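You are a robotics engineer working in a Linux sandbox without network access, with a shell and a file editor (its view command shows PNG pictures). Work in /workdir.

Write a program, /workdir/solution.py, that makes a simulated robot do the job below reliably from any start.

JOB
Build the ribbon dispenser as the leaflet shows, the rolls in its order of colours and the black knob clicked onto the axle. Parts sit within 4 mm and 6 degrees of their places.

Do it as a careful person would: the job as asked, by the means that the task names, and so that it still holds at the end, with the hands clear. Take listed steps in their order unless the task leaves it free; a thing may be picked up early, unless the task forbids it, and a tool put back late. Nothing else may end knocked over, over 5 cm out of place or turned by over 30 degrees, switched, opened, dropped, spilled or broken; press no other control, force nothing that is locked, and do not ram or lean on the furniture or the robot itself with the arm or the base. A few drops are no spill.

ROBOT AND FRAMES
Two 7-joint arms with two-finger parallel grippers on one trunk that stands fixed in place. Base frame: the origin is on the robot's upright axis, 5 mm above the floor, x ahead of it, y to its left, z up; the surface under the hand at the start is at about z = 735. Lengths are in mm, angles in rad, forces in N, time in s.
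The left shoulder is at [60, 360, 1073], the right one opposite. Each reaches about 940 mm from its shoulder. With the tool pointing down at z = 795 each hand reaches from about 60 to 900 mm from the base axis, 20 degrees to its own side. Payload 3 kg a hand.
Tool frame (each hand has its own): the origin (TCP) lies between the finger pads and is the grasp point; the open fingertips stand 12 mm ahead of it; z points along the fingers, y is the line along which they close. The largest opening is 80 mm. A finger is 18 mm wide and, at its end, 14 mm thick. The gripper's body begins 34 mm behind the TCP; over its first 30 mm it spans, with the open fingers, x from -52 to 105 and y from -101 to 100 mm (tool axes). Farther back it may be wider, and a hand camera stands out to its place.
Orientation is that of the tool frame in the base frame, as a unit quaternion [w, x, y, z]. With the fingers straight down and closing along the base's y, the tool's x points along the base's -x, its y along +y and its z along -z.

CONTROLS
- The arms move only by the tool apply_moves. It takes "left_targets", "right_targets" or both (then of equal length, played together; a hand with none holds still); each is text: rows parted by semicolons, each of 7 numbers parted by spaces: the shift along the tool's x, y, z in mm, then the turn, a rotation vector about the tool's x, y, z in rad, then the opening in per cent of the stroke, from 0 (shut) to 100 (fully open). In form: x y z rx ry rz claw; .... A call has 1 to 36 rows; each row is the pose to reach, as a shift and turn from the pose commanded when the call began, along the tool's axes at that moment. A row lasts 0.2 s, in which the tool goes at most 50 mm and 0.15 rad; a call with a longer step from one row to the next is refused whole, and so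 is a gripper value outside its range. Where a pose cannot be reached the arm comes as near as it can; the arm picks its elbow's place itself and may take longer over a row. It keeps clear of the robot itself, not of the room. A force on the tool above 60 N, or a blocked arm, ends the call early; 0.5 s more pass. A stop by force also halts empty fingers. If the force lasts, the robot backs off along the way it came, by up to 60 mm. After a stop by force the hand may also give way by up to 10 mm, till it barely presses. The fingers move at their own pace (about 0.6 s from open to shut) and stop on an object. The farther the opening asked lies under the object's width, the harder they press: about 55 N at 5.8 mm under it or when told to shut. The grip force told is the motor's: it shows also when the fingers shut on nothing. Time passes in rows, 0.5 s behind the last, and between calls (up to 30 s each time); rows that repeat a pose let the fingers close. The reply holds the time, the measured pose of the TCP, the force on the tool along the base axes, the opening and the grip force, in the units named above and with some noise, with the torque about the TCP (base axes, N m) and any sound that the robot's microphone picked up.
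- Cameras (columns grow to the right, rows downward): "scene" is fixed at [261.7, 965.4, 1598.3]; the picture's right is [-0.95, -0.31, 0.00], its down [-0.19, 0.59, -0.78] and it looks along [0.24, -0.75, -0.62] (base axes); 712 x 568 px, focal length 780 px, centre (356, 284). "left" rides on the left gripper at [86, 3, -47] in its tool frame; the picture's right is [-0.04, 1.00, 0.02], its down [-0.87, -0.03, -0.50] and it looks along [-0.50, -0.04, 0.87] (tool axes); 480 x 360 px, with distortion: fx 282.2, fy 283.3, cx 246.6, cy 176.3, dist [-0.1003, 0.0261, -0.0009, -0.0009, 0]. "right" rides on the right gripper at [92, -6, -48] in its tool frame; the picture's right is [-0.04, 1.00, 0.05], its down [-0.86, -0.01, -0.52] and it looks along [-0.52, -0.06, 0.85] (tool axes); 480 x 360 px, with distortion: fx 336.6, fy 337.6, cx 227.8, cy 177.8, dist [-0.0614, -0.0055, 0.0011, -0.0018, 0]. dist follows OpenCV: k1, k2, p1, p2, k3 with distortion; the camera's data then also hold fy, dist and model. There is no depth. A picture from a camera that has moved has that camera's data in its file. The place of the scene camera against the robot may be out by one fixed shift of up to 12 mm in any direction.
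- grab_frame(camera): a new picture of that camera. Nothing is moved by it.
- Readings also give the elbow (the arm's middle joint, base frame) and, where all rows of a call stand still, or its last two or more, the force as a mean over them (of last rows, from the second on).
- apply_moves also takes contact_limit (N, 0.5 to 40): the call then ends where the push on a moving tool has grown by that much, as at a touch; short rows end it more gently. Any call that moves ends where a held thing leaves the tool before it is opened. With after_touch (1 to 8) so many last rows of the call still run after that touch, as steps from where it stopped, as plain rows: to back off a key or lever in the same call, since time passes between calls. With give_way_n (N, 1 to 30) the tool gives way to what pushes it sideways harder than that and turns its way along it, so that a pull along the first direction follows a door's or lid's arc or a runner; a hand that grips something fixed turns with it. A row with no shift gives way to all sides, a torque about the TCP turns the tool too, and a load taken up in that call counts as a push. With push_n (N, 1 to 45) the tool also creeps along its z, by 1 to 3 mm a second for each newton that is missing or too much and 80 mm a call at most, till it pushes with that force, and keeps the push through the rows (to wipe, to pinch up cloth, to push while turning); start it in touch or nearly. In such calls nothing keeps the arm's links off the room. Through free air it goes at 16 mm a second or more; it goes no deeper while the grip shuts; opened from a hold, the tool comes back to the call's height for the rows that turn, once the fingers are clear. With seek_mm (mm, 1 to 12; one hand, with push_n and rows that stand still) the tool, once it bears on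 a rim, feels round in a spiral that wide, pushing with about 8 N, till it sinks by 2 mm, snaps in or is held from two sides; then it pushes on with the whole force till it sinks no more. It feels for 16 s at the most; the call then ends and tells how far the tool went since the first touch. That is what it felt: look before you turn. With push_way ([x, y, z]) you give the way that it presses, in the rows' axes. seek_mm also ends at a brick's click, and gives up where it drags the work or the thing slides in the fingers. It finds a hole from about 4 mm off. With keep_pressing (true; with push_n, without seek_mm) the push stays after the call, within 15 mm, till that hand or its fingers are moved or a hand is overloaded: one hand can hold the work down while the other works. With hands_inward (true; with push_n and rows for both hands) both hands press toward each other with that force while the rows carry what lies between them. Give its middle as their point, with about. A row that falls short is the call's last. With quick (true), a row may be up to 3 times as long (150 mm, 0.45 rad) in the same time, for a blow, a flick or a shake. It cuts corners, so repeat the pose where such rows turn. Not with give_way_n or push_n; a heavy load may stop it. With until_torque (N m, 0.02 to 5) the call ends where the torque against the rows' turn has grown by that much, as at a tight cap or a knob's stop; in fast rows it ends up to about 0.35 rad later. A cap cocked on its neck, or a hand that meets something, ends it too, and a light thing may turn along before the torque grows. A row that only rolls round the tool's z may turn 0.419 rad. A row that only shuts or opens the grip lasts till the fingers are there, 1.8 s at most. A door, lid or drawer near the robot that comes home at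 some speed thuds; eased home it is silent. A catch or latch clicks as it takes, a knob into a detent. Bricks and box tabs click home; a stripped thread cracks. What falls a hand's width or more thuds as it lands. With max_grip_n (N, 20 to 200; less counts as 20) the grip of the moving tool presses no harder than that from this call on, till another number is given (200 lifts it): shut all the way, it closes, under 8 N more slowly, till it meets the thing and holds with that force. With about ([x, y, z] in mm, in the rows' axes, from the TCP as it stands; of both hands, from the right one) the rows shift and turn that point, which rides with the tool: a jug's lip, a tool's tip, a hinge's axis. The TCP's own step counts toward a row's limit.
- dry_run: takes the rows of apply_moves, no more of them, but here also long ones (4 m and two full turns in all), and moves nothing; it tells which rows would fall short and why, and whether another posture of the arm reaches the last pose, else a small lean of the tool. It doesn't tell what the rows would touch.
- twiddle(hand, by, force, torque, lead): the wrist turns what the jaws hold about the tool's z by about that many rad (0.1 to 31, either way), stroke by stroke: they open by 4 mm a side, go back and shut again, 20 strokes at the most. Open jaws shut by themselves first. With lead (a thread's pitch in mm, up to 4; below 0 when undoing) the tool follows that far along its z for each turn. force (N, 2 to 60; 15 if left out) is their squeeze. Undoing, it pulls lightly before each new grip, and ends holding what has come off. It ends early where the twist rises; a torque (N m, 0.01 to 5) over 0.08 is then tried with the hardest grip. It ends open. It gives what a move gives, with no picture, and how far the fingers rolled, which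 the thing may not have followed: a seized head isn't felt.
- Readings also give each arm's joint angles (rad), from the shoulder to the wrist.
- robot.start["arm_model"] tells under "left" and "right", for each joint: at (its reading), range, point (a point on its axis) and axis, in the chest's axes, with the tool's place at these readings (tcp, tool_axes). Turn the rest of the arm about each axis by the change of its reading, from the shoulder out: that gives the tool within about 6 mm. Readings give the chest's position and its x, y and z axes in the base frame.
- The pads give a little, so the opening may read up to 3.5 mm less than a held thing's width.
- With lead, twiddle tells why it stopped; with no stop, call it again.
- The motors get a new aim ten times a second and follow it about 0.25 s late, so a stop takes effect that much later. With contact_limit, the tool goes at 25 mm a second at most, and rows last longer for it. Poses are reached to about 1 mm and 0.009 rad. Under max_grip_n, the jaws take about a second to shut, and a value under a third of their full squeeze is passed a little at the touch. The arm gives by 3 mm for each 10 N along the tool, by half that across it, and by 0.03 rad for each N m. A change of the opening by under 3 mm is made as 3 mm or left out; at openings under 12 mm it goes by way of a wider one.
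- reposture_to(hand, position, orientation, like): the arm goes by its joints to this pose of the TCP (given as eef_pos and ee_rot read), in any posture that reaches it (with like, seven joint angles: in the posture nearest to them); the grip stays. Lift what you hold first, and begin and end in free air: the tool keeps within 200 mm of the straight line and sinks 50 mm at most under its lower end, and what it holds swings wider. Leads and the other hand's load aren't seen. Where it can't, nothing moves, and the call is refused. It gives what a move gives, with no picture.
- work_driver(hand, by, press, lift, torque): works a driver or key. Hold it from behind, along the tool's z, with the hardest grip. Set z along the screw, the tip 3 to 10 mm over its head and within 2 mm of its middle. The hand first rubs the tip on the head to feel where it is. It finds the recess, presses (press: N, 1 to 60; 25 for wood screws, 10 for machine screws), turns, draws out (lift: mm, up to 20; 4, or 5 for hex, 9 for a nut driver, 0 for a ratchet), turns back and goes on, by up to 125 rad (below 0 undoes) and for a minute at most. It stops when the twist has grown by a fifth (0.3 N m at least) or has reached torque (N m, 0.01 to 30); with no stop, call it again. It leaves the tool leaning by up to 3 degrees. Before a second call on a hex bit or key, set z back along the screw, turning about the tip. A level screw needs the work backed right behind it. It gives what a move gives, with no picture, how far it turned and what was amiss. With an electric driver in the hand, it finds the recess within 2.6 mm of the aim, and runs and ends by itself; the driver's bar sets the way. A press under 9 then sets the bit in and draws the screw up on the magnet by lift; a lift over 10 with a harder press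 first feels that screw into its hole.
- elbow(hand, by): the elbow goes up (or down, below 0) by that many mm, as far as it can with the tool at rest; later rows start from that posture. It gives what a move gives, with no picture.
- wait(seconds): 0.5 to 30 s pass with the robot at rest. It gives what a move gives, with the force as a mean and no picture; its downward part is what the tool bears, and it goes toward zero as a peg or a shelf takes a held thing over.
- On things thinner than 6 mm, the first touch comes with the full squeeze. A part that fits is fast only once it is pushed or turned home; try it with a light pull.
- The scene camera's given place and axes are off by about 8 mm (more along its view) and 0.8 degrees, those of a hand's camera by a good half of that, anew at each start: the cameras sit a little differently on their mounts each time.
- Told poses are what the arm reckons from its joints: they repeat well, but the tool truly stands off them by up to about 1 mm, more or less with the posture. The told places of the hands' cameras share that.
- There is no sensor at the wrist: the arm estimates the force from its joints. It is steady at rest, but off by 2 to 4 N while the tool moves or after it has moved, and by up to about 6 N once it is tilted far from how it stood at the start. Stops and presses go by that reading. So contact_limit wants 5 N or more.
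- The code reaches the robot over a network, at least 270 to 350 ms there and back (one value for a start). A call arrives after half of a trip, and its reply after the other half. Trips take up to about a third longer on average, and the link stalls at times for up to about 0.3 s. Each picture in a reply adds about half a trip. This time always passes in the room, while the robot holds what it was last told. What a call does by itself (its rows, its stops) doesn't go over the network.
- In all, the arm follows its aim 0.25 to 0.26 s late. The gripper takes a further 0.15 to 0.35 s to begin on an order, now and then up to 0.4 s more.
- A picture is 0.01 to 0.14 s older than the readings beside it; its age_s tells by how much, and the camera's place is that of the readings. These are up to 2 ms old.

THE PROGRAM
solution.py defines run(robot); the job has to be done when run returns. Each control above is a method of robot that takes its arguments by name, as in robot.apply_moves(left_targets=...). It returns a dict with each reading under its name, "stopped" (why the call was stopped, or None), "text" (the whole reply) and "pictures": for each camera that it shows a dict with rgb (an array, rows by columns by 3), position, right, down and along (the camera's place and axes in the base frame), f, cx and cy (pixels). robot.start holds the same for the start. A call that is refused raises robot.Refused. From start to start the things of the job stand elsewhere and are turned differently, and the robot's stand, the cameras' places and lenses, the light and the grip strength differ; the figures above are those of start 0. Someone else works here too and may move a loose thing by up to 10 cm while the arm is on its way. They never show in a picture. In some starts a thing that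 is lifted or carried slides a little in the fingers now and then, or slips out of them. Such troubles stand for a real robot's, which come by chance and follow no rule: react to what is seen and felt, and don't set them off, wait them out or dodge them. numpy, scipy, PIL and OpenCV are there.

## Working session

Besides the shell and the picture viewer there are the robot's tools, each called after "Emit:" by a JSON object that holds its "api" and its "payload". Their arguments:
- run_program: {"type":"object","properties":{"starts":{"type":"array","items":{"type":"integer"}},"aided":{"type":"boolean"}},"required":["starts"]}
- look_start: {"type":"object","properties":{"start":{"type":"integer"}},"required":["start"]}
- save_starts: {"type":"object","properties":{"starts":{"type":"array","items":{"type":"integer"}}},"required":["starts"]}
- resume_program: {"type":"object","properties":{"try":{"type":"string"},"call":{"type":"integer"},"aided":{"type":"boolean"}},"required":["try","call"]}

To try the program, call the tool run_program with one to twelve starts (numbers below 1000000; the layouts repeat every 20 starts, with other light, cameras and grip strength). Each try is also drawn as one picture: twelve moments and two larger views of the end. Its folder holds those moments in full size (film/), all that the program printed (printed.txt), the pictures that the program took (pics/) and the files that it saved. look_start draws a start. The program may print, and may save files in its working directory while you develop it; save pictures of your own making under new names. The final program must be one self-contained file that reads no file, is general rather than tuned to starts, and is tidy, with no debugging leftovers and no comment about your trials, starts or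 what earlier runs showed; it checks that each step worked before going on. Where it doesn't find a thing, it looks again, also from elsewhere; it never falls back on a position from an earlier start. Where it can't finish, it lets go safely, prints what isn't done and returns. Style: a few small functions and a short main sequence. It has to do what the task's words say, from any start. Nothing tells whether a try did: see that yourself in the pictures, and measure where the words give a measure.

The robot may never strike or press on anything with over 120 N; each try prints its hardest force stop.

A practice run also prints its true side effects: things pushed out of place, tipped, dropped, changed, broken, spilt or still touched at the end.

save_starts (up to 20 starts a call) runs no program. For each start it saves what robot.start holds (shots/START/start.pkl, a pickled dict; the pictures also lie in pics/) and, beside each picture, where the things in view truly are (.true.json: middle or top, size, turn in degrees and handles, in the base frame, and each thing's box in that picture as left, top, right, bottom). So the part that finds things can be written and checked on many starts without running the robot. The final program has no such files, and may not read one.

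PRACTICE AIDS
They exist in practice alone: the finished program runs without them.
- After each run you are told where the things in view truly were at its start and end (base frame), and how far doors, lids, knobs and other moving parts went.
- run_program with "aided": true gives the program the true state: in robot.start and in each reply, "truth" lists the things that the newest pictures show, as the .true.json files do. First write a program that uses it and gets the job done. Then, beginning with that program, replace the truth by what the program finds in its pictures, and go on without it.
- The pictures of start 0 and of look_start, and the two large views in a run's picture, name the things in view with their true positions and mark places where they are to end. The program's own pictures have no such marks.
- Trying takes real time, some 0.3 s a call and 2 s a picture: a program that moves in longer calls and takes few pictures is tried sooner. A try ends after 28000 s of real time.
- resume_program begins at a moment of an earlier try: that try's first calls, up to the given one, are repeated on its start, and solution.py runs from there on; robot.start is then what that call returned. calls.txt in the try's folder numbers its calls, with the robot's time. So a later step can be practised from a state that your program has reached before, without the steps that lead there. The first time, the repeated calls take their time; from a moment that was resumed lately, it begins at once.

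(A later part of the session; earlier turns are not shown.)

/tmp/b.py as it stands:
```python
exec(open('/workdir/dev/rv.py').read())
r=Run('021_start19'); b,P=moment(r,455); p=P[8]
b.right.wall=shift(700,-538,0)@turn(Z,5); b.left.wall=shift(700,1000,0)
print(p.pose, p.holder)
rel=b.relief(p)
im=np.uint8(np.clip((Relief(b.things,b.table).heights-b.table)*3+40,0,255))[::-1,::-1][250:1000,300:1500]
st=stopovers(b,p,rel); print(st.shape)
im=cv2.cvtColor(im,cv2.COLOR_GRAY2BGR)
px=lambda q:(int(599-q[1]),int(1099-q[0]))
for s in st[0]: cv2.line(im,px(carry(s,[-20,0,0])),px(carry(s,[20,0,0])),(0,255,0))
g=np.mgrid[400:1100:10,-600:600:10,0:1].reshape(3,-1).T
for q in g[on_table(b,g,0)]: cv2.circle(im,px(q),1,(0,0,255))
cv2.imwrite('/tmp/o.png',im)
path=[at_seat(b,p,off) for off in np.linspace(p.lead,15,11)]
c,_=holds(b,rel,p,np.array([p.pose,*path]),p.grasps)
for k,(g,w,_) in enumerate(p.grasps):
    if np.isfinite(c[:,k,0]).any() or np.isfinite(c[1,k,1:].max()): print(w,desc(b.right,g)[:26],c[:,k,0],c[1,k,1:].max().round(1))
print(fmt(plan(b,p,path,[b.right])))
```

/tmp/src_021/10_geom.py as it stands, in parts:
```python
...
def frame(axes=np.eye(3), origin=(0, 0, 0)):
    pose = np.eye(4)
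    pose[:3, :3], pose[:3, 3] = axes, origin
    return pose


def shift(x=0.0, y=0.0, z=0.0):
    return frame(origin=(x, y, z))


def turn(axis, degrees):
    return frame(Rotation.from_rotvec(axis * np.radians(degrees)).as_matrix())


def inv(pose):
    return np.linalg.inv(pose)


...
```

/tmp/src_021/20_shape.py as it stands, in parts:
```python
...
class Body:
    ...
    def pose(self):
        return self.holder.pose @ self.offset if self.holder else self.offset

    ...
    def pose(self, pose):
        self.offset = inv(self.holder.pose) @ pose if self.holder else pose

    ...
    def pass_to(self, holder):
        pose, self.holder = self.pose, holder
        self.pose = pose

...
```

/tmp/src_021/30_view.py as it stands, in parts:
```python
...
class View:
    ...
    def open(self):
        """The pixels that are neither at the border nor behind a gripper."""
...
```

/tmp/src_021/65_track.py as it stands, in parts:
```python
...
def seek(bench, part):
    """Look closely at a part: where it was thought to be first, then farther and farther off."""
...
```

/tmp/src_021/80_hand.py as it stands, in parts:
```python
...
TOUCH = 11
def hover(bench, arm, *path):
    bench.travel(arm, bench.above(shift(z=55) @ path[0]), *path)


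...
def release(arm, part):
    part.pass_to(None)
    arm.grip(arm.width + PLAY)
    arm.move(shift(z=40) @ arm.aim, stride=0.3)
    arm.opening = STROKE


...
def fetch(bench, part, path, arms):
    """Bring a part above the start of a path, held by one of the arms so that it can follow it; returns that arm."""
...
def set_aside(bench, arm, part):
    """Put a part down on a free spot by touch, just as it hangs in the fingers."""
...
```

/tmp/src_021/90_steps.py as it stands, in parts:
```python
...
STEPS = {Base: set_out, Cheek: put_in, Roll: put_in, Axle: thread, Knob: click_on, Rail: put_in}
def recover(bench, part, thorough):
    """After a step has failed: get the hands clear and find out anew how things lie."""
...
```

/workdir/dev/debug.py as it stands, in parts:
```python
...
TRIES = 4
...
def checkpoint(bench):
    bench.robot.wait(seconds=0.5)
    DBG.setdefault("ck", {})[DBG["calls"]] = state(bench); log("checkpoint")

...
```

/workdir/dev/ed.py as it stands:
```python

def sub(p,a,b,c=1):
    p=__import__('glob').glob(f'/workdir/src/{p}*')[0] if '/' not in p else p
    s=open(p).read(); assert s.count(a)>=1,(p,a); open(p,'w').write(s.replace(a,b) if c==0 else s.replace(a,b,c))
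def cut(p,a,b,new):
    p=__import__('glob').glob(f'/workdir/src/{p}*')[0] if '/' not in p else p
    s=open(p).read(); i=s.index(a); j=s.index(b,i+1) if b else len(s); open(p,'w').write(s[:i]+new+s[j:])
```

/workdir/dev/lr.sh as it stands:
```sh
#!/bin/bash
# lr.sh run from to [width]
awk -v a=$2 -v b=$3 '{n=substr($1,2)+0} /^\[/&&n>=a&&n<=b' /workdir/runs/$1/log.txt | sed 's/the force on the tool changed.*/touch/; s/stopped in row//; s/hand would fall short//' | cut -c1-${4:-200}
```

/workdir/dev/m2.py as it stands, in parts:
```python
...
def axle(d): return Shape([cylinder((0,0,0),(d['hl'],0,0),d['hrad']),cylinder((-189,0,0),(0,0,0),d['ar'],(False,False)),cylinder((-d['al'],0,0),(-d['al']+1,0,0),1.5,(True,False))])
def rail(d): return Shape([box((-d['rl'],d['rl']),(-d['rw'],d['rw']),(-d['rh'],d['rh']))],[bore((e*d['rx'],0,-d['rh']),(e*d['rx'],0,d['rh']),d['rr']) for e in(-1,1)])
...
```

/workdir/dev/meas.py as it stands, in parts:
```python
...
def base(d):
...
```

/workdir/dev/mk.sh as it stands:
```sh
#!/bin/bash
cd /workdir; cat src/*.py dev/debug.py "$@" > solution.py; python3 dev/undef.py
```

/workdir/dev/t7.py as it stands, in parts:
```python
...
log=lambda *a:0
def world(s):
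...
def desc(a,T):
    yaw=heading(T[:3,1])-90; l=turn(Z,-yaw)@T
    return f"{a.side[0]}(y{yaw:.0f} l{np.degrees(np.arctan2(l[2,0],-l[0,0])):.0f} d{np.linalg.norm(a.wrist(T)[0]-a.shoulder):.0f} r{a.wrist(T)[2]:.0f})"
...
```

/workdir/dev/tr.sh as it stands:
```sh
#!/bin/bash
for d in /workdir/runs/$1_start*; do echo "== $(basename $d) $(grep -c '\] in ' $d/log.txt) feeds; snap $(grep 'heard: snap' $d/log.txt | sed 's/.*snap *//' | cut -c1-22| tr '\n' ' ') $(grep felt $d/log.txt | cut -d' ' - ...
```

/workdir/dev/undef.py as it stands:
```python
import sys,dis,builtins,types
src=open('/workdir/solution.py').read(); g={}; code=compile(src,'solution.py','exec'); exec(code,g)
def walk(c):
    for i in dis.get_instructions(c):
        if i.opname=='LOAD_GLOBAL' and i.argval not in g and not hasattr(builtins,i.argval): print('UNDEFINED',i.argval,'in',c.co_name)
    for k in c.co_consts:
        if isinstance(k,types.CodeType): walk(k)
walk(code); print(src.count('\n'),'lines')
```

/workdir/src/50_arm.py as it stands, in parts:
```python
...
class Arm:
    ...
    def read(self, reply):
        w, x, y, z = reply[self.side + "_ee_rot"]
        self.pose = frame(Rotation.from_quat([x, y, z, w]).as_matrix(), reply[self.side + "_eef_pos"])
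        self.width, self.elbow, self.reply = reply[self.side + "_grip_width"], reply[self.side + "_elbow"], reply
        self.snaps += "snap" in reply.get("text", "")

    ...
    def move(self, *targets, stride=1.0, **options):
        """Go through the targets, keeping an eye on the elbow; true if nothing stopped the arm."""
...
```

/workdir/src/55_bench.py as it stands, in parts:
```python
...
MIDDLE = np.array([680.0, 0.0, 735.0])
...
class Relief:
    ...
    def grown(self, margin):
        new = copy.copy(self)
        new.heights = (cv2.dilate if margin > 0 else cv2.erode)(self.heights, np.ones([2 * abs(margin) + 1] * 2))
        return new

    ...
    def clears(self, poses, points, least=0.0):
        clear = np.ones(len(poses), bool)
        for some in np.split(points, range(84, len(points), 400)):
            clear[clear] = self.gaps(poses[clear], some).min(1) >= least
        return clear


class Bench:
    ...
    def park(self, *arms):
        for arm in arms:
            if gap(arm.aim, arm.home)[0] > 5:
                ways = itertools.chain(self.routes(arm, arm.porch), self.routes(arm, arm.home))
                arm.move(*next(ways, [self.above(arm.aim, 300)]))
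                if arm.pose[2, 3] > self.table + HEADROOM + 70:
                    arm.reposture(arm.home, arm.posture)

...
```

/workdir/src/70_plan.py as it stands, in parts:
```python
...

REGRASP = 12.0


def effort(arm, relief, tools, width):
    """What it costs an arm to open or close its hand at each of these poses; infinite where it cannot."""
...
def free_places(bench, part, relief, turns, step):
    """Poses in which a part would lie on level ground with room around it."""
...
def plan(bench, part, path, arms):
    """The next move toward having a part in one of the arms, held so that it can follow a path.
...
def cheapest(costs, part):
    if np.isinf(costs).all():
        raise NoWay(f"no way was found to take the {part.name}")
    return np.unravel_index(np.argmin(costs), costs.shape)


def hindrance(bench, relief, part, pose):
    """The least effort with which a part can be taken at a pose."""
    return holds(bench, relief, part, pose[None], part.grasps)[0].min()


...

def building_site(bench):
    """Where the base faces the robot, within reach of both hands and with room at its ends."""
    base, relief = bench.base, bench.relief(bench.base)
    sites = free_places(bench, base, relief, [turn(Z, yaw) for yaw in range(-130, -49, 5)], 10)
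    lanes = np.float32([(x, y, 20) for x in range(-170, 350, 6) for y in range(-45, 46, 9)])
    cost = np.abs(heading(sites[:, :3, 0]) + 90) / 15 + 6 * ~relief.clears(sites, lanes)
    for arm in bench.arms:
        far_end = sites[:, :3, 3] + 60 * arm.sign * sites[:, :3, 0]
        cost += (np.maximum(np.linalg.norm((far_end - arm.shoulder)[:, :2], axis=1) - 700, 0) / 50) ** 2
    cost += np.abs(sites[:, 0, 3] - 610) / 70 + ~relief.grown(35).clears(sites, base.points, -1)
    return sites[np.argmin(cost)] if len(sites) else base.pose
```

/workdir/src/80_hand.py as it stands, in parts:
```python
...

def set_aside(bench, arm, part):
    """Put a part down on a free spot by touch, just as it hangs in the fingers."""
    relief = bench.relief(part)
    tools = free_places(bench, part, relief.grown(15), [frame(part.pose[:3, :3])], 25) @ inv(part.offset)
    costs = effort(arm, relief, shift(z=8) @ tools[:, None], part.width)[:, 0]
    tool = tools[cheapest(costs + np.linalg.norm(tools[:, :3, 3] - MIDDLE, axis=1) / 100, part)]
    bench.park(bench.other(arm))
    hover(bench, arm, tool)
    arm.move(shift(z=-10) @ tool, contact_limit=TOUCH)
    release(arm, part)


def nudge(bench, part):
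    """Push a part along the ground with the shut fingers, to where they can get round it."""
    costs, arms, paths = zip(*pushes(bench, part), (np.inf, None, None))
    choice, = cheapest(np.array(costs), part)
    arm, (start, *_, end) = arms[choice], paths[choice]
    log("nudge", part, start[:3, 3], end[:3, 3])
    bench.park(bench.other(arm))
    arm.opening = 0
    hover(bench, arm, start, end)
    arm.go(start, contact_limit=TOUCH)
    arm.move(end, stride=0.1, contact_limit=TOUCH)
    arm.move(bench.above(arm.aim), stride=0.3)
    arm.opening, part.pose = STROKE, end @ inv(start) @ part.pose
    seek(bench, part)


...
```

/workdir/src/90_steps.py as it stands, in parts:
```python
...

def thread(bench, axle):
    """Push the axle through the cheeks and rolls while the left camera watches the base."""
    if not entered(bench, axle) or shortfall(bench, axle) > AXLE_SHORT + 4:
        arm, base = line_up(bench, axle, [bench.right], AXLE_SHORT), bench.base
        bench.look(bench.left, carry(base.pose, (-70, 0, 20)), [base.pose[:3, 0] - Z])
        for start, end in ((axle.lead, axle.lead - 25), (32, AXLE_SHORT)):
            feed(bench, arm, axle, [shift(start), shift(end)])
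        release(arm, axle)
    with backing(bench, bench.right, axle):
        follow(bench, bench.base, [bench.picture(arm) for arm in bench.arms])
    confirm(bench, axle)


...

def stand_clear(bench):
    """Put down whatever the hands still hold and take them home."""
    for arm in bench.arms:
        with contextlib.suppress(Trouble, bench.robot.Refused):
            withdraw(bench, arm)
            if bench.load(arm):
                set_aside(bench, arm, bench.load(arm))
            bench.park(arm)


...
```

```bash
cd /workdir; sed -n 1,158p src/20_shape.py; cat src/25_kit.py
```

```text
# ---------------------------------------------------------------- shapes

EDGE_STEP = 2.0
WOOD, PLAIN, BLACK, STEEL, RIBBON = range(5)
END, SIDE = (1, 0), (0, 1)


class Solid:
    """A convex piece: its corners, its face planes, and rows for points along its edges.

    An edge row holds a point, the edge's direction, the normals of the two faces that meet
    there, a radius and a material. With a radius it stands for the side line of a cylinder.
    """

    def __init__(self, corners, edges=None, material=WOOD):
        self.corners = np.array(corners, float)
        hull = ConvexHull(self.corners)
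        self.planes = np.unique(hull.equations.round(4), axis=0)
        edges = np.reshape(list(self.creases(hull)) if edges is None else edges, (-1, 13))
        self.edges = np.c_[edges, np.full(len(edges), material)]

    def creases(self, hull):
        normals = hull.equations[:, :3]
        for i, neighbours in enumerate(hull.neighbors):
            for j in neighbours:
                if i < j and normals[i] @ normals[j] < 0.85:
                    a, b = self.corners[np.intersect1d(hull.simplices[i], hull.simplices[j])]
                    for point in spaced(a, b):
                        yield np.r_[point, unit(b - a), normals[i], normals[j], 0]


def spaced(a, b, most=200):
    return np.linspace(a, b, min(round(np.linalg.norm(b - a) / EDGE_STEP), most) + 1)[1:-1]


def box(xs, ys, zs):
    return Solid(list(itertools.product(xs, ys, zs)))


def rim(centre, radius, facing, faces=(END, SIDE)):
    """Edge rows of a circle; the normals of its two faces are given along the axis and outward."""
    across = np.roll(facing, 1)
    rows = []
    for angle in np.linspace(0, 2 * np.pi, int(np.clip(3 * radius, 16, 48)), endpoint=False):
        out = np.cos(angle) * across + np.sin(angle) * np.cross(facing, across)
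        normals = unit(np.array(faces) @ [facing, out])
        rows.append(np.r_[centre + radius * out, np.cross(facing, out), normals.ravel(), 0])
    return rows


def cylinder(axis, start, end, radius, tapers=((0, 0), (0, 0)), material=WOOD):
    """A cylinder on one of the axes; each taper is a length and the radius that it takes off."""
    corners, edges, full = [], [], []
    for at, way, (length, less) in zip((start, end), (-1, 1), tapers):
        full.append(axis * (at - way * length))
        slope = (less, length) if less and material != WOOD else SIDE
        shoulder = rim(full[-1], radius, axis * way, (slope, SIDE))
        edges += rim(axis * at, radius - less, axis * way, (END, slope)) + shoulder * (slope != SIDE)
        corners += shoulder
    sides = [np.r_[point, axis, axis, -axis, side * radius] for side in (-1, 1) for point in spaced(*full, 18)]
    return Solid([row[:3] for row in corners + edges], edges + sides, material)


def bore(centre, axis, half_length, radius):
    return [row for way in (-1, 1) for row in rim(centre + way * half_length * axis, radius, way * axis, (END, END))]


def spots(xs, ys, zs, normal, material):
    """Rows for points on a surface: where, which way it faces, and what it should look like."""
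    return [np.r_[point, normal, material] for point in itertools.product(xs, ys, zs)]


class Shape:
    """Solids joined into one rigid part, with the holes and coloured spots by which it is known."""

    def __init__(self, solids, holes=(), patches=()):
        self.planes = [solid.planes for solid in solids]
        self.corners = np.vstack([solid.corners for solid in solids])
        self.breaks = np.cumsum([len(solid.corners) for solid in solids])
        self.spots = np.reshape(patches, (-1, 7))
        edges = np.vstack([solid.edges for solid in solids])
        point, one, other = edges[:, :3], 0.2 * edges[:, 6:9], 0.2 * edges[:, 9:12]
        joined = np.any([self.depth(point + a - 0.5 * b) > 0 for a, b in ((one, other), (other, one))], axis=0)
        self.edges = np.vstack([edges[~joined | (edges[:, 12] != 0)], *[np.r_[row, WOOD] for row in holes]])
        self.clarity = 1 - 0.35 * np.mean(np.isin(self.edges[:, 13], (STEEL, PLAIN)))

    def scaled(self, factor):
        new = copy.copy(self)
        new.planes = [planes * [1, 1, 1, factor] for planes in self.planes]
        new.corners, new.edges, new.spots = self.corners * factor, self.edges.copy(), self.spots.copy()
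        new.edges[:, [0, 1, 2, 12]] *= factor
        new.spots[:, :3] *= factor
        return new

    def samples(self, count):
        return np.float32(self.edges[np.linspace(0, len(self.edges) - 1, count).astype(int)])

    def depth(self, points):
        """How deep points lie inside the shape; below 0 outside."""
        return np.max([-(points @ planes[:, :3].T + planes[:, 3]).max(-1) for planes in self.planes], axis=0)

    def hides(self, eye, points):
        """Which points the shape hides from an eye."""
        hidden = np.zeros(len(points), bool)
        for planes in self.planes:
            slope = (points - eye) @ planes[:, :3].T + 1e-9
            crossing = -(planes[:, :3] @ eye + planes[:, 3] + 0.2) / slope
            enter = np.where(slope < 0, crossing, 0).max(1, initial=0)
            hidden |= enter < np.where(slope > 0, crossing, 1).min(1, initial=1)
        return hidden


def outline(edges, eye):
    """Where edge rows lie as seen from an eye (or a stack of eyes), and which show; creases do in wood only."""
    point, along, radius = edges[:, :3], edges[:, 3:6], edges[:, 12:13]
    one, other = (eye @ normal.T - (point * normal).sum(1) for normal in (edges[:, 6:9], edges[:, 9:12]))
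    if radius.any():
        out = eye[..., None, :] - point - along * one[..., None]
        ratio = radius / np.sqrt(np.einsum("...i,...i", out, out)[..., None] + 1e-6)
        point = point + ratio * (out * ratio + np.cross(along, out) * np.sqrt(np.maximum(1 - ratio ** 2, 0)))
    return point, (np.maximum(one, other) >= 0) & ((edges[:, 13] == WOOD) | (one * other <= 0))


class Body:
    """A shape at a pose; with a holder (an arm or another body) it moves along with that."""

    def __init__(self, shape, pose=SAME, holder=None):
        self.shape, self.holder = shape, holder
        self.pose, self.support, self.score = pose, 0, 0

    @property
    def pose(self):
        return self.holder.pose @ self.offset if self.holder else self.offset

    @pose.setter
    def pose(self, pose):
        self.offset = inv(self.holder.pose) @ pose if self.holder else pose

    @property
    def held(self):
        return isinstance(self.holder, Arm)

    @property
    def corners(self):
        return carry(self.pose, self.shape.corners)

    def pass_to(self, holder):
        pose, self.holder = self.pose, holder
        self.pose = pose

    def depth(self, points):
        return self.shape.depth(carry(inv(self.pose), points))

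    def hides(self, eye, points):
        back = inv(self.pose)
        return self.shape.hides(carry(back, eye), carry(back, points))


# ---------------------------------------------------------------- the kit, in mm at its nominal size
# In the dispenser's frame x runs along the axle toward its head, the lettered front is at -y.

HUES = {"red": 357, "orange": 24, "yellow": 49, "green": 135, "blue": 218, "purple": 272}
PITCH, SLOT_X, AXLE_Z, FLOOR_Z, BOARD_Z, CHEEK_HEIGHT = 26.07, 85.8, 36.2, 9.0, 5.4, 72.0
SHEET = shift(y=-96, z=4.7) @ turn(X, 61.2)
BOTH = (-1, 1)
FINGERTIP = 12.0


def cradle(y, z):
    """The two sloped rails and the pointed dividers that hold a row of rolls."""
    half = 3 * PITCH
    slope = ((8.6, 0), (21.4, 13.4), (29.9, 13.4), (29.9, 0))
    blade = ((-1.95, 0), (1.95, 0), (-1.95, 17), (1.95, 17), (0, 20.8))
    rails = [Solid([(e * (half + 1.9), y + side * a, z + b) for e in BOTH for a, b in slope]) for side in BOTH]
    return rails + [Solid([(x + a, y + e * 17.1, z + b) for e in BOTH for a, b in blade])
                    for x in np.linspace(-half, half, 7)]


def base_shape():
    solids = [box((-110, 110), (-56, 40), (0, FLOOR_Z))] + cradle(0, FLOOR_Z)
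    for e in BOTH:
        solids.append(box((e * 91.3, e * 99.4), (-35.8, 35.8), (FLOOR_Z, 21.1)))
        solids += [box((e * 80.5, e * 91.3), (side * 28.6, side * 35.8), (FLOOR_Z, 21.1)) for side in BOTH]
    return Shape(solids, (), spots((-100, -35, 35, 100), (-48, 30), [9], Z, WOOD)
                 + spots((-70, 0, 70), (-68, 54), [9], Z, PLAIN) + spots((-124, 124), (-30, 15), [9], Z, PLAIN))


def board_shape(fittings):
    lips = [box((-120, 120), (e * 136, e * 140.2), (BOARD_Z, 9.1)) for e in BOTH]
    return Shape([box((-120, 120), (-140.2, 140.2), (0, BOARD_Z))] + lips + fittings, (),
                 spots((-105, 105), (-120, 0, 120), [BOARD_Z], Z, WOOD) + spots((-140, 140), (-100, 100), [0], Z, PLAIN))


def roll_board_shape():
    return board_shape(cradle(60.2, BOARD_Z) + cradle(-55, BOARD_Z))


def parts_board_shape():
    fittings = []
    for e in BOTH:
        for x in (-49.8, 30.2):
            fittings += [box((x + e * 5.5, x + e * 14), (49, 121.5), (BOARD_Z, 17.5)),
                         box((x - 5.5, x + 5.5), (85.2 + e * 28.6, 85.2 + e * 36.2), (BOARD_Z, 17.5))]
        for ys, top in (((-115.5, -75.5), 13.7), ((-36, -4), 14.5), ((-31, -24.7), 19.6), ((-15.3, -9), 19.6)):
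            fittings.append(box((e * 56, e * 64), ys, (BOARD_Z, top)))
    return board_shape(fittings)


def leaflet_shape():
    sheet = Solid(carry(SHEET, box((-210, 210), (0, 297), (-2, 0)).corners))
    prints = [(-148, 192, WOOD), (125, 53, WOOD), (180, 53, WOOD), (152, 72, WOOD), (45, 55, WOOD), (-164, 64, BLACK),
              (50, 25, PLAIN), (150, 25, PLAIN), (-150, 235, PLAIN), (50, 128, PLAIN), (150, 285, PLAIN)]
    return Shape([sheet], (), [np.r_[carry(SHEET, (u, v, 0)), SHEET[:3, 2], look] for u, v, look in prints])


def cheek_shape():
    solids = [box((-4.9, 4.9), (-27.9, 27.9), (-36, 36)), cylinder(Z, 36, 47, 3, ((0, 0), (2.5, 1.3)))]
    faces = [row for e in BOTH for row in spots([e * 5], (-20, 20), (-15, 28), e * X, WOOD)]
    return Shape(solids, bore((AXLE_Z - FLOOR_Z - 36) * Z, X, 4.9, 4.75), faces + spots([0], (-20, 20), [36], Z, WOOD))


def roll_shape(colour):
    ring = [carry(turn(X, angle), Z) for angle in range(0, 360, 45)]
    ribbon = [np.r_[24 * out + 4 * e * X, out, RIBBON + colour] for out in ring for e in BOTH]
    faces = [np.r_[16 * out + 10 * e * X, e * X, RIBBON + colour] for out in ring[::2] for e in BOTH]
    flanges = [cylinder(X, x - 0.8, x + 0.8, 25, material=PLAIN) for x in (-9.1, 9.1)]
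    return Shape([cylinder(X, -9, 9, 23.8)] + flanges, bore(0 * X, X, 10, 8.9), ribbon + faces)


def axle_shape():
    solids = [cylinder(X, -105, 90, 4, ((4, 2.2), (0, 0)), STEEL), cylinder(X, 90, 105, 11, ((0, 0), (1.5, 1.5)))]
    return Shape(solids, (), spots(np.linspace(-98, 82, 9), [0], [0], 0 * Z, STEEL)
                 + spots((95, 100), (-5, 5), [0], 0 * Z, WOOD))


def knob_shape():
    solids = [cylinder(X, -8.5, 8.5, 10.8, ((2.7, 2.7), (0, 0)), BLACK)]
    return Shape(solids, rim(8.5 * X, 4.6, X, (END, END)), spots((-3, 3), (-4, 4), (-4, 4), 0 * Z, BLACK))


def rail_shape():
    holes = [row for e in BOTH for row in bore(e * SLOT_X * X, Z, 5.9, 3.8)]
    return Shape([box((-100, 100), (-10.9, 10.9), (-5.9, 5.9))], holes,
                 spots((-95, -60, -20, 20, 60, 95), (-5, 5), [0], 0 * Z, WOOD))


@functools.lru_cache(maxsize=None)
def hand_shape(opening, margin=0):
    """The gripper in its tool frame: the fingers and, with a little to spare, body, wrist and camera."""
    inner, wide, thick, tip = opening / 2 - margin, 9.5 + margin, 14 + 2 * margin, FINGERTIP + margin
    end = list(itertools.product(((wide, -9), (wide, tip - 2.5), (wide - 3, tip)), (0, thick)))
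    shank = ((7, -9), (thick, -9), (7, -36), (thick + 12, -28), (thick + 12, -36))
    solids = [box((-22, 22), (-105, 105), (-110, -32)), box((-56, -22), (-20, 20), (-88, -41)),
              box((-48, 48), (-48, 48), (-230, -105))]
    for e in BOTH:
        solids.append(Solid([(side * x, e * (inner + y), z) for side in BOTH for (x, z), y in end]))
        solids.append(Solid([(side * (wide + 1), e * (inner + y), z) for side in BOTH for y, z in shank]))
    if not margin:
        solids += [box((72, 110), (-22, 22), (-85, -46)), box((22, 72), (-8, 8), (-100, -70))]
    return Shape(solids)
```

```bash
cd /workdir; cat > /tmp/e.py <<'E'
exec(open('/workdir/dev/ed.py').read())
sub('70','REGRASP = 12.0\n','REGRASP = 12.0\nLANE = np.float32([(x, y, 20) for x in range(-170, 350, 6) for y in range(-45, 46, 9)])\n')
sub('70','''    lanes = np.float32([(x, y, 20) for x in range(-170, 350, 6) for y in range(-45, 46, 9)])
''','')
sub('70','relief.clears(sites, lanes)','relief.clears(sites, LANE)')
sub('70','''def building_site(''','''def in_the_lane(bench, part, poses):
    """Whether a part would lie where the axle and the knob are brought to the base, for each of many poses."""
    local = inv(bench.base.pose) @ poses
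    x, y, z = (local[:, k, :3] @ part.points.T + local[:, k, 3:] for k in range(3))
    return ((x > LANE[0, 0]) & (x < LANE[-1, 0] - 20) & (np.abs(y) < 35) & (z > LANE[0, 2])).any(1)


def building_site(''')
cut('80','def set_aside','def nudge','''def set_aside(bench, arm, part):
    """Put a part down on a free spot by touch, tilted just as it hangs in the fingers."""
    relief, turns = bench.relief(part), [turn(Z, yaw) @ frame(part.pose[:3, :3]) for yaw in range(-90, 91, 30)]
    places = free_places(bench, part, relief.grown(15), turns, 25)
    tools = places @ inv(part.offset)
    costs = (effort(arm, relief, shift(z=8) @ tools[:, None], part.width)[:, 0] + 20 * in_the_lane(bench, part, places)
             + np.linalg.norm(tools[:, :3, 3] - MIDDLE, axis=1) / 100 - 4 * tools[:, :3, 1] @ arm.pose[:3, 1])
    tool = tools[cheapest(costs, part)]
    bench.park(bench.other(arm))
    hover(bench, arm, tool)
    arm.move(shift(z=-10) @ tool, contact_limit=TOUCH)
    release(arm, part)


''')
sub('90','''def thread(''','''def make_way(bench, part):
    """Lay a part elsewhere because it is in the lane of the axle."""
    set_aside(bench, fetch(bench, part, [shift(z=40) @ part.pose], bench.arms), part)
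    part.stays = (part.pose[:3, 3],)
    seek(bench, part)


def thread(''')
cut('90','def build','def stand_clear','''def next_step(bench, part, *later):
    """The step for the first of the missing parts, unless a later part has to make way for it."""
    for other in later if isinstance(part, Axle) else ():
        if not other.stays and in_the_lane(bench, other, other.pose[None]):
            return make_way, other
    return STEPS[type(part)], part


def build(bench, parts):
    """Do the first step that is not yet done, until all are; after one that failed, look first how things lie."""
    failures, failed = collections.Counter(), None
    while missing := [part for part in parts if not part.done]:
        step, part = next_step(bench, *missing)
        try:
            if failed:
                recover(bench, failed, thorough=failures[failed] % 2 == 0)
            else:
                bench.park(*bench.arms)
                checkpoint(bench)
                step(bench, part)
                bench.left.missed, bench.right.missed = [], []
            failed = None
        except (Trouble, bench.robot.Refused) as trouble:
            log("TROUBLE", trouble)
            if isinstance(trouble, NoWay):
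                bench.left.missed, bench.right.missed = [], []
            failed = failed or part
            failures[failed] += 1
            if failures[failed] == TRIES:
                raise


''')
sub('90','for other in later if isinstance(part, Axle) else ():','for other in later if isinstance(part, Axle) and not part.held else ():')
E
python3 /tmp/e.py; cat > /tmp/b3.py <<'E'
__name__='x'
exec(open('/workdir/dev/t7.py').read())
for s in range(20):
    b=world(s); T=b.things; site=b.base.pose=building_site(b)
    for p in T[3:11]: p.pose=site@p.seat
    if s==19: print('axle hindrance',hindrance(b,b.relief(T[13]),T[13],T[13].pose),T[13].pose[:3,3])
    for p in T[11:13]:
        if in_the_lane(b,p,p.pose[None]):
            m=plan(b,p,[shift(z=40)@p.pose],b.arms); arm=m.arm; arm.pose=m.end; p.holder,p.offset,p.width=arm,m.offset,m.width
            b.park=lambda *a:0; hover=lambda b,a,t:print(s,p.name,desc(a,m.start),t[:3,3],desc(a,t)); arm.move=lambda t,**k:setattr(arm,'pose',shift(z=10)@t); release=lambda a,p:p.pass_to(None)
            set_aside(b,arm,p)
            if s==19: pickle.dump(p.pose,open('/tmp/rail.pkl','wb'))
E
python3 /tmp/b3.py; sed -i 's|^print(p.pose, p.holder)|P[10].pose=pickle.load(open("/tmp/rail.pkl","rb"))|' /tmp/b.py; python3 /tmp/b.py | tail -1
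```

```text
axle hindrance inf [993.83  58.95 746.05]
19 rail r(y67 l-22 d528 r27) [ 803.53 -381.11  756.43] r(y37 l-22 d613 r7)
w8 r(794,-146,769 y67 l-19 d649 r19)>r(787,-330,762 y-150 l-20 d713 r158) via
```

```bash
cd /workdir; dev/mk.sh
```

```text
1976 lines
```

Emit:
{"api": "run_program", "payload": {"starts": [19,13,15,16,17,18], "aided": true}}

```text
start 19: the program ran to its end; ended at 1569 s after 797 calls; force stops 0; side effects: none; picture: runs/025_start19/film.png
truly, at the start (base frame, mm): ribbon dispenser base middle [756.0, 185.0, 760.0], turned -131.0 degrees; ribbon roll middle [796.0, 427.0, 777.0], turned -18.0 degrees; ribbon roll middle [686.0, 498.0, 777.0], turned -5.0 degrees; ribbon roll middle [798.0, 378.0, 777.0], turned -83.0 degrees; ribbon roll middle [687.0, 449.0, 777.0], turned 75.0 degrees; ribbon roll middle [795.0, 476.0, 777.0], turned 67.0 degrees; ribbon roll middle [688.0, 400.0, 777.0], turned 1.0 degrees; wooden cheek middle [892.0, -114.0, 791.0], turned 100.0 degrees; wooden cheek middle [899.0, -166.0, 791.0], turned 106.0 degrees; steel axle middle [789.0, -155.0, 762.0], turned -21.0 degrees; wooden rail middle [712.0, -177.0, 763.0], turned -113.0 degrees; black end knob middle [934.0, -210.0, 759.0], turned 44.0 degrees; parts board middle [814.0, -161.0, 755.0], turned -74.0 degrees
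truly, at the end (base frame, mm): ribbon dispenser base middle [685.0, 83.0, 760.0], turned -85.0 degrees; ribbon roll middle [687.0, 144.0, 781.0], turned 5.0 degrees; ribbon roll middle [689.0, 119.0, 781.0], turned 5.0 degrees; ribbon roll middle [691.0, 95.0, 781.0], turned 5.0 degrees; ribbon roll middle [694.0, 71.0, 781.0], turned 5.0 degrees; ribbon roll middle [696.0, 47.0, 781.0], turned 5.0 degrees; ribbon roll middle [698.0, 22.0, 781.0], turned 5.0 degrees; wooden cheek middle [685.0, 164.0, 794.0], turned 95.0 degrees; wooden cheek middle [699.0, 4.0, 794.0], turned 95.0 degrees; steel axle middle [693.0, 83.0, 780.0], turned -175.0 degrees; wooden rail middle [693.0, 84.0, 829.0], turned 95.0 degrees; black end knob middle [685.0, 179.0, 780.0], turned 5.0 degrees
The ribbon dispenser is built.

start 13: the program ran to its end; ended at 1440 s after 727 calls; force stops 0; side effects: none; picture: runs/025_start13/film.png
truly, at the start (base frame, mm): ribbon dispenser base middle [774.0, -12.0, 758.0], turned -106.0 degrees; ribbon roll middle [618.0, 380.0, 774.0], turned -2.0 degrees; ribbon roll middle [715.0, 252.0, 774.0], turned 6.0 degrees; ribbon roll middle [614.0, 332.0, 774.0], turned -3.0 degrees; ribbon roll middle [610.0, 284.0, 774.0], turned -3.0 degrees; ribbon roll middle [718.0, 300.0, 774.0], turned -48.0 degrees; ribbon roll middle [722.0, 348.0, 774.0], turned 7.0 degrees; wooden cheek middle [758.0, -213.0, 788.0], turned 103.0 degrees; wooden cheek middle [775.0, -284.0, 788.0], turned 103.0 degrees; steel axle middle [667.0, -296.0, 756.0], turned 156.0 degrees; wooden rail middle [553.0, -248.0, 759.0], turned 114.0 degrees; black end knob middle [774.0, -396.0, 752.0], turned -82.0 degrees; parts board middle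 [692.0, -276.0, 753.0], turned -77.0 degrees; folded blue t-shirt middle [597.0, 750.0, 775.0], turned -84.0 degrees; folded blue t-shirt middle [607.0, 755.0, 754.0], turned -87.0 degrees
truly, at the end (base frame, mm): ribbon dispenser base middle [593.0, 118.0, 758.0], turned -81.0 degrees; ribbon roll middle [590.0, 178.0, 777.0], turned -171.0 degrees; ribbon roll middle [594.0, 155.0, 777.0], turned 9.0 degrees; ribbon roll middle [598.0, 130.0, 778.0], turned 9.0 degrees; ribbon roll middle [602.0, 108.0, 777.0], turned -171.0 degrees; ribbon roll middle [606.0, 84.0, 777.0], turned 9.0 degrees; ribbon roll middle [610.0, 61.0, 778.0], turned 9.0 degrees; wooden cheek middle [613.0, 41.0, 792.0], turned 99.0 degrees; wooden cheek middle [587.0, 197.0, 792.0], turned -81.0 degrees; steel axle middle [600.0, 118.0, 777.0], turned -171.0 degrees; wooden rail middle [600.0, 120.0, 825.0], turned 100.0 degrees; black end knob middle [585.0, 211.0, 777.0], turned -171.0 degrees; parts board middle [664.0, 332.0, 756.0], turned -97.0 degrees
The ribbon dispenser is built.

start 15: the program ran to its end; ended at 1676 s after 827 calls; force stops 0; side effects: none; picture: runs/025_start15/film.png
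truly, at the start (base frame, mm): ribbon dispenser base middle [657.0, -37.0, 763.0], turned -77.0 degrees; ribbon roll middle [640.0, 272.0, 780.0], turned 166.0 degrees; ribbon roll middle [629.0, 224.0, 780.0], turned 166.0 degrees; ribbon roll middle [553.0, 368.0, 780.0], turned 166.0 degrees; ribbon roll middle [541.0, 321.0, 780.0], turned 166.0 degrees; ribbon roll middle [652.0, 319.0, 780.0], turned -14.0 degrees; ribbon roll middle [530.0, 273.0, 780.0], turned -14.0 degrees; wooden cheek middle [689.0, -253.0, 794.0], turned 98.0 degrees; wooden cheek middle [698.0, -327.0, 794.0], turned 97.0 degrees; steel axle middle [597.0, -316.0, 767.0], turned -172.0 degrees; wooden rail middle [491.0, -247.0, 766.0], turned -77.0 degrees; black end knob middle [662.0, -454.0, 757.0], turned 121.0 degrees; parts board middle [588.0, 297.0, 761.0], turned -104.0 degrees; parts board middle [616.0, -310.0, 758.0], turned -82.0 degrees; leaflet middle [937.0, -60.0, 882.0], turned -85.0 degrees
truly, at the end (base frame, mm): ribbon dispenser base middle [605.0, -5.0, 763.0], turned -89.0 degrees; ribbon roll middle [611.0, 55.0, 784.0], turned 1.0 degrees; ribbon roll middle [612.0, 31.0, 784.0], turned -179.0 degrees; ribbon roll middle [612.0, 7.0, 784.0], turned -179.0 degrees; ribbon roll middle [612.0, -18.0, 783.0], turned -179.0 degrees; ribbon roll middle [613.0, -42.0, 783.0], turned 1.0 degrees; ribbon roll middle [613.0, -66.0, 784.0], turned 1.0 degrees; wooden cheek middle [611.0, 75.0, 797.0], turned 91.0 degrees; wooden cheek middle [614.0, -85.0, 797.0], turned 91.0 degrees; steel axle middle [613.0, -6.0, 783.0], turned -179.0 degrees; wooden rail middle [613.0, -5.0, 831.0], turned -89.0 degrees; black end knob middle [611.0, 89.0, 783.0], turned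 -179.0 degrees; parts board middle [588.0, 297.0, 761.0], turned -104.0 degrees; parts board middle [616.0, -310.0, 758.0], turned -82.0 degrees
The ribbon dispenser is built.

start 16: the program ran to its end; ended at 1311 s after 648 calls; force stops 0; side effects: none; picture: runs/025_start16/film.png
truly, at the start (base frame, mm): ribbon dispenser base middle [599.0, -78.0, 745.0], turned 27.0 degrees; ribbon roll middle [703.0, 95.0, 762.0], turned -167.0 degrees; ribbon roll middle [580.0, 202.0, 762.0], turned -145.0 degrees; ribbon roll middle [593.0, 105.0, 762.0], turned -173.0 degrees; ribbon roll middle [690.0, 192.0, 762.0], turned -169.0 degrees; ribbon roll middle [587.0, 153.0, 762.0], turned -174.0 degrees; ribbon roll middle [697.0, 143.0, 762.0], turned -168.0 degrees; wooden cheek middle [644.0, -419.0, 775.0], turned 61.0 degrees; wooden cheek middle [636.0, -467.0, 775.0], turned 74.0 degrees; steel axle middle [537.0, -413.0, 744.0], turned -57.0 degrees; wooden rail middle [445.0, -452.0, 749.0], turned 58.0 degrees; black end knob middle [753.0, -363.0, 739.0], turned 118.0 degrees; parts board middle [639.0, 148.0, 743.0], turned -83.0 degrees; parts board middle [567.0, -417.0, 740.0], turned -106.0 degrees
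truly, at the end (base frame, mm): ribbon dispenser base middle [526.0, -124.0, 745.0], turned -115.0 degrees; ribbon roll middle [559.0, -73.0, 765.0], turned 155.0 degrees; ribbon roll middle [549.0, -94.0, 765.0], turned 155.0 degrees; ribbon roll middle [539.0, -116.0, 765.0], turned -25.0 degrees; ribbon roll middle [528.0, -139.0, 765.0], turned 155.0 degrees; ribbon roll middle [518.0, -160.0, 765.0], turned -25.0 degrees; ribbon roll middle [508.0, -182.0, 765.0], turned -25.0 degrees; wooden cheek middle [567.0, -55.0, 779.0], turned 65.0 degrees; wooden cheek middle [500.0, -200.0, 779.0], turned 65.0 degrees; steel axle middle [534.0, -129.0, 764.0], turned 155.0 degrees; wooden rail middle [534.0, -127.0, 813.0], turned 65.0 degrees; black end knob middle [574.0, -42.0, 764.0], turned 155.0 degrees; parts board middle [567.0, -417.0, 740.0], turned -106.0 degrees
The ribbon dispenser is built.

start 17: the program ran to its end; ended at 1680 s after 806 calls; force stops 0; side effects: none; picture: runs/025_start17/film.png
truly, at the start (base frame, mm): ribbon dispenser base middle [670.0, -72.0, 746.0], turned 136.0 degrees; ribbon roll middle [660.0, 186.0, 763.0], turned 168.0 degrees; ribbon roll middle [666.0, 235.0, 763.0], turned 170.0 degrees; ribbon roll middle [567.0, 322.0, 763.0], turned 176.0 degrees; ribbon roll middle [672.0, 284.0, 763.0], turned 169.0 degrees; ribbon roll middle [555.0, 224.0, 763.0], turned 140.0 degrees; ribbon roll middle [561.0, 273.0, 763.0], turned 144.0 degrees; wooden cheek middle [737.0, -315.0, 777.0], turned 74.0 degrees; wooden cheek middle [717.0, -388.0, 777.0], turned -105.0 degrees; steel axle middle [619.0, -350.0, 749.0], turned 172.0 degrees; wooden rail middle [538.0, -299.0, 749.0], turned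 -132.0 degrees; black end knob middle [645.0, -419.0, 745.0], turned -85.0 degrees; parts board middle [611.0, 254.0, 744.0], turned -97.0 degrees; parts board middle [647.0, -339.0, 741.0], turned -106.0 degrees
truly, at the end (base frame, mm): ribbon dispenser base middle [609.0, -23.0, 746.0], turned -119.0 degrees; ribbon roll middle [645.0, 27.0, 767.0], turned -29.0 degrees; ribbon roll middle [634.0, 5.0, 767.0], turned 151.0 degrees; ribbon roll middle [622.0, -16.0, 766.0], turned -29.0 degrees; ribbon roll middle [610.0, -38.0, 767.0], turned 151.0 degrees; ribbon roll middle [598.0, -59.0, 767.0], turned -29.0 degrees; ribbon roll middle [586.0, -80.0, 767.0], turned -29.0 degrees; wooden cheek middle [577.0, -97.0, 780.0], turned -119.0 degrees; wooden cheek middle [655.0, 44.0, 780.0], turned -119.0 degrees; steel axle middle [615.0, -28.0, 766.0], turned 151.0 degrees; wooden rail middle [616.0, -27.0, 815.0], turned -119.0 degrees; black end knob middle [662.0, 56.0, 766.0], turned 151.0 degrees; parts board middle [610.0, 255.0, 744.0], turned -97.0 degrees; parts board middle [647.0, -340.0, 741.0], turned -106.0 degrees
The ribbon dispenser is built.

start 18: the program ran to its end; ended at 968 s after 483 calls; force stops 0; side effects: none; picture: runs/025_start18/film.png
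truly, at the start (base frame, mm): ribbon dispenser base middle [688.0, -116.0, 746.0], turned -15.0 degrees; ribbon roll middle [682.0, 254.0, 763.0], turned 155.0 degrees; ribbon roll middle [681.0, 151.0, 764.0], turned 146.0 degrees; ribbon roll middle [795.0, 227.0, 763.0], turned 179.0 degrees; ribbon roll middle [794.0, 124.0, 763.0], turned 140.0 degrees; ribbon roll middle [681.0, 202.0, 763.0], turned 146.0 degrees; ribbon roll middle [795.0, 175.0, 763.0], turned 174.0 degrees; wooden cheek middle [825.0, -397.0, 778.0], turned 85.0 degrees; wooden cheek middle [818.0, -476.0, 778.0], turned 85.0 degrees; steel axle middle [716.0, -441.0, 750.0], turned 175.0 degrees; wooden rail middle [604.0, -415.0, 747.0], turned 96.0 degrees; black end knob middle [811.0, -368.0, 745.0], turned 25.0 degrees; parts board middle [735.0, 189.0, 744.0], turned -91.0 degrees; parts board middle [737.0, -440.0, 741.0], turned -95.0 degrees
truly, at the end (base frame, mm): ribbon dispenser base middle [655.0, -60.0, 746.0], turned -90.0 degrees; ribbon roll middle [681.0, 254.0, 763.0], turned 128.0 degrees; ribbon roll middle [679.0, 151.0, 763.0], turned -4.0 degrees; ribbon roll middle [769.0, -1.0, 756.0], turned 31.0 degrees; ribbon roll middle [663.0, -73.0, 767.0], turned -4.0 degrees; ribbon roll middle [663.0, -99.0, 767.0], turned 0.0 degrees; ribbon roll middle [663.0, -124.0, 767.0], turned 0.0 degrees; wooden cheek middle [663.0, -145.0, 782.0], turned 90.0 degrees; wooden cheek middle [662.0, 24.0, 782.0], turned 90.0 degrees; steel axle middle [716.0, -440.0, 750.0], turned 175.0 degrees; wooden rail middle [604.0, -414.0, 747.0], turned 96.0 degrees; black end knob middle [811.0, -367.0, 745.0], turned 25.0 degrees
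Not finished, as the base is not where it was seen. Not in place: orange roll, green roll, purple roll, axle, knob, rail.
```

```bash
cd /workdir; dev/tr.sh 025 130; grep -c ELBOW runs/025*/log.txt; grep -h ELBOW runs/025*/log.txt | awk '{print $5}' | sort -n | head -5 | tr '\n' ' '; grep -h "wall\|cpu" runs/025*/log.txt | tr '\n' ' ' | cut -c1-1200
```

```text
== 025_start13 19 feeds; snap l[-3.7  16.7  -0.1   0  felt 0.45
[532 1068s] TROUBLE the axle did not go in
== 025_start15 13 feeds; snap l[-1.5  22.7   0.5   0  felt 14.09
[118 264s] TROUBLE the base is not where it was seen
[506 1042s] TROUBLE the axle has slid in the fingers
[538 1108s] TROUBLE the axle has slid in the fingers
[674 1378s]    move: {} heard: thud | stopped in row 7 (right hand): the held thing left the tool; =measured r[ 1.    0.3  -0.1   
[674 1378s] TROUBLE the right arm did not get to its aim
== 025_start16 12 feeds; snap l[ 5.6  16.    0.5  -0  felt 0.17
== 025_start17 12 feeds; snap l[ 6.4   9.7  -0.7  -0  felt 0.29
[363 798s]    move: {} stopped in row 13 (left hand): the held thing left the tool; =measured l[ 0.2   0.5  -0.2   0.11 -0.01 -0.0
[363 798s] TROUBLE the left arm did not get to its aim
[461 1004s] TROUBLE the right arm did not get to its aim
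== 025_start18 5 feeds; snap  felt 1.75
[356 736s] TROUBLE the base is not where it was seen
[379 779s] TROUBLE the base is not where it was seen
[449 901s] TROUBLE the base is not where it was seen
[472 945s] TROUBLE the base is not where it was seen
== 025_start19 12 feeds; snap l[-0.7  18.7   0.6  -0  felt 0.63
runs/025_start13/log.txt:0
runs/025_start15/log.txt:0
runs/025_start16/log.txt:0
runs/025_start17/log.txt:0
runs/025_start18/log.txt:0
runs/025_start19/log.txt:1
158.00 [29 43s] wall 1000.00 -12.00 0.37 [29 43s] wall -646.00 4.50 0.68 [85 164s] wall 1000.00 -12.00 0.36 [85 164s] wall -643.00 4.50 0.68 [727 1440s] cpu 225.45 [28 45s] wall 859.00 1.50 0.59 [28 45s] wall -694.00 1.50 0.64 [78 145s] wall 844.00 1.50 0.60 [78 145s] wall -691.00 2.00 0.65 [827 1676s] cpu 229.99 [28 39s] wall 715.00 -4.00 0.71 [28 39s] wall -1000.00 -12.00 0.17 [78 140s] wall 718.00 -4.00 0.70 [78 140s] wall -1000.00 -12.00 0.03 [648 1310s] cpu 199.71 [28 44s] wall 1000.00 -12.00 0.39 [28 44s] wall -718.00 -0.50 0.73 [79 156s] wall 1000.00 -12.00 0.39 [79 156s] wall -709.00 -0.50 0.73 [806 1680s] cpu 240.25 [28 39s] wall 751.00 -0.50 0.75 [28 39s] wall -787.00 0.00 0.68 [79 145s] wall 757.00 -1.00 0.75 [79 145s] wall -793.00 0.00 0.69 [483 968s] cpu 156.49 [29 50s] wall 550.00 1.00 0.46 [29 50s] wall -547.00 4.50 0.65 [100 186s] wall 1000.00 -12.00 0.38 [100 186s] wall -541.00 5.50 0.66 [797 1569s] cpu 219.49 
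```

```bash
cd /workdir; dev/lr.sh 025_start18 325 385 170; grep "follow base" runs/025_start18/log.txt | awk '{print $5}' | tr '\n' ' '; ls runs/025_start18 | grep -E "f(35|37)"
```

```text
[332 688s]    follow base s0.91 e[-1.1  0.1  0.4] 0.81 [ 0.4 -0.6 -0.   0.  -0.   0. ]
[332 688s] check yellow roll s0.41 e[-1.1  0.4  0.5] 0.91 [-0.1 -0.   0.1  0.  -0.2  0.1] [0.91, 0.87, 0.87, 0.83, 0.59, 0.42, 0.32]
[335 697s] checkpoint
[344 710s]    follow board s0.96 0.85 [-0.1 -0.4  0.  -0.   0.  -0. ]
[344 710s] find orange roll s0.97 e[-0.3 -0.   1.1] True 25 0.32 [793.7 227.  764.1] [ 0.02  1.   -0.02]
[344 710s] plan orange roll w49 l(794,227,768 y-91 l-17 d660 r-48)>l(662,-47,771 y-90 l-17 d618 r-23)
[347 720s]    follow orange roll s1.15 e[0.  0.4 1.1] 1.04 [ 0.4 -0.3  0.   0.  -0.  -0.4]
[347 720s] pick orange roll s1.15 e[0.  0.4 1.1] (0.48 0.29)
[354 732s]    follow orange roll s1.03 e[ 0.2  0.  -0.6] 0 [ 16.7   0.2 -10.5   0.3  31.    1.5]
[354 732s] grip orange roll s1.03 e[ 0.2  0.  -0.6] [ 0.   0.   0.1 -0.   0.  -0. ] 1 48.40
[356 736s]    follow base s0.00 e[-1.1  0.1  0.4] 0 [143.5  -7.3   0.   -0.   -0.   -5.9]
[356 736s] sight base s0.00 e[-1.1  0.1  0.4] [ 0.  0.  0. -0. -0. -0.]
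[356 736s] TROUBLE the base is not where it was seen
[371 760s] find base s0.91 e[-1.  -0.   0.3] True 25 0.40 [661.9 -60.  731.6] [ 0.01 -1.   -0.  ]
[374 770s] checkpoint
[374 770s] plan orange roll w48 l(410,365,1099 y-0 l5 d369 r44)>l(662,-48,772 y-90 l-17 d618 r-23)
[377 775s]    follow orange roll s1.01 e[-0.1  0.4 -0. ] 0.54 [ 9.8  0.1 -6.8 -0.6 29.9 -1.4]
[377 775s] grip orange roll s1.01 e[-0.1  0.4 -0. ] [ 0.  -0.   0.1 -0.   0.  -0. ] 1 48.40
[379 779s]    follow base s0.00 e[-1.  -0.   0.4] 0 [87.3 -0.6  0.1  0.  -0.  -4.9]
[379 779s] sight base s0.00 e[-1.  -0.   0.4] [ 0.  0.  0.  0. -0.  0.]
[379 779s] TROUBLE the base is not where it was seen
s0.93 s0.88 s0.92 s0.92 s0.90 s0.96 s0.97 s0.90 s0.95 s0.75 s0.91 s0.92 s0.82 s0.93 s0.95 s0.91 s0.91 s0.00 s0.00 s0.00 s0.00 f354_follow_orange_roll.jpg
f356_follow_base.jpg
f371_find_base.jpg
f377_follow_orange_roll.jpg
f379_follow_base.jpg
```

View /workdir/runs/025_start18/f356_follow_base.jpg

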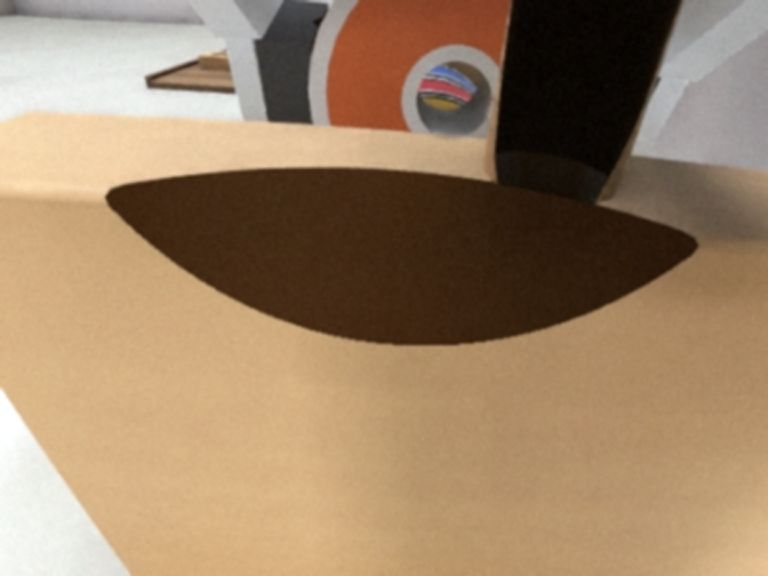

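```bash
cd /workdir; sed -n '/^def robust_step/,/^def locate/p' src/35_fit.py; sed -n '/state = state + robust_step/,/^def robust_step/p' src/35_fit.py
```

```text
def robust_step(rows, miss, weight, prior, state, reach):
    """A least-squares step that gives little heed to edges which lie far off the rest."""
    step = np.zeros(len(state))
    for scale in np.linspace(0.8, 0.3, 6) * reach:
        heed = weight / (1 + ((miss - rows @ step) / scale) ** 2) ** 2
        step = np.linalg.solve(rows.T @ (rows * heed[:, None]) + prior, rows.T @ (heed * miss) - prior @ state)
    return step


def support(body, views, others):
    """The share of a body's visible edges that the views bear out."""
    _, pull, miss, weight = (np.concatenate(column) for column in zip(*[sight(body, v, others, 2.5) for v in views]))
    near = np.abs(miss) < np.maximum(1, 0.5 * np.linalg.norm(pull, axis=1))
    return np.sum(near * np.minimum(2 * weight, 1)) / (len(miss) + 5) / body.shape.clarity


def locate(body, seeds, views, leeway, others=(), ground=None):
        state = state + robust_step(np.vstack(rows), np.concatenate(misses), np.concatenate(weights), prior, state, reach)
        for body, (pose, shape) in starts.items():
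            body.pose, body.shape = pose @ twist(state[slots[body]]), shape.scaled(1 + state[-1])
        for view in views:
            view.sway = state[slots[view]]
        for camera in cameras:
            camera.error = state[slots[camera]]
    for body in leeways:
        body.support = support(body, views, {*others, *leeways} - {body})
    for view in views:
        view.sway = np.zeros(6)
    return 1 + state[-1]


def robust_step(rows, miss, weight, prior, state, reach):
```

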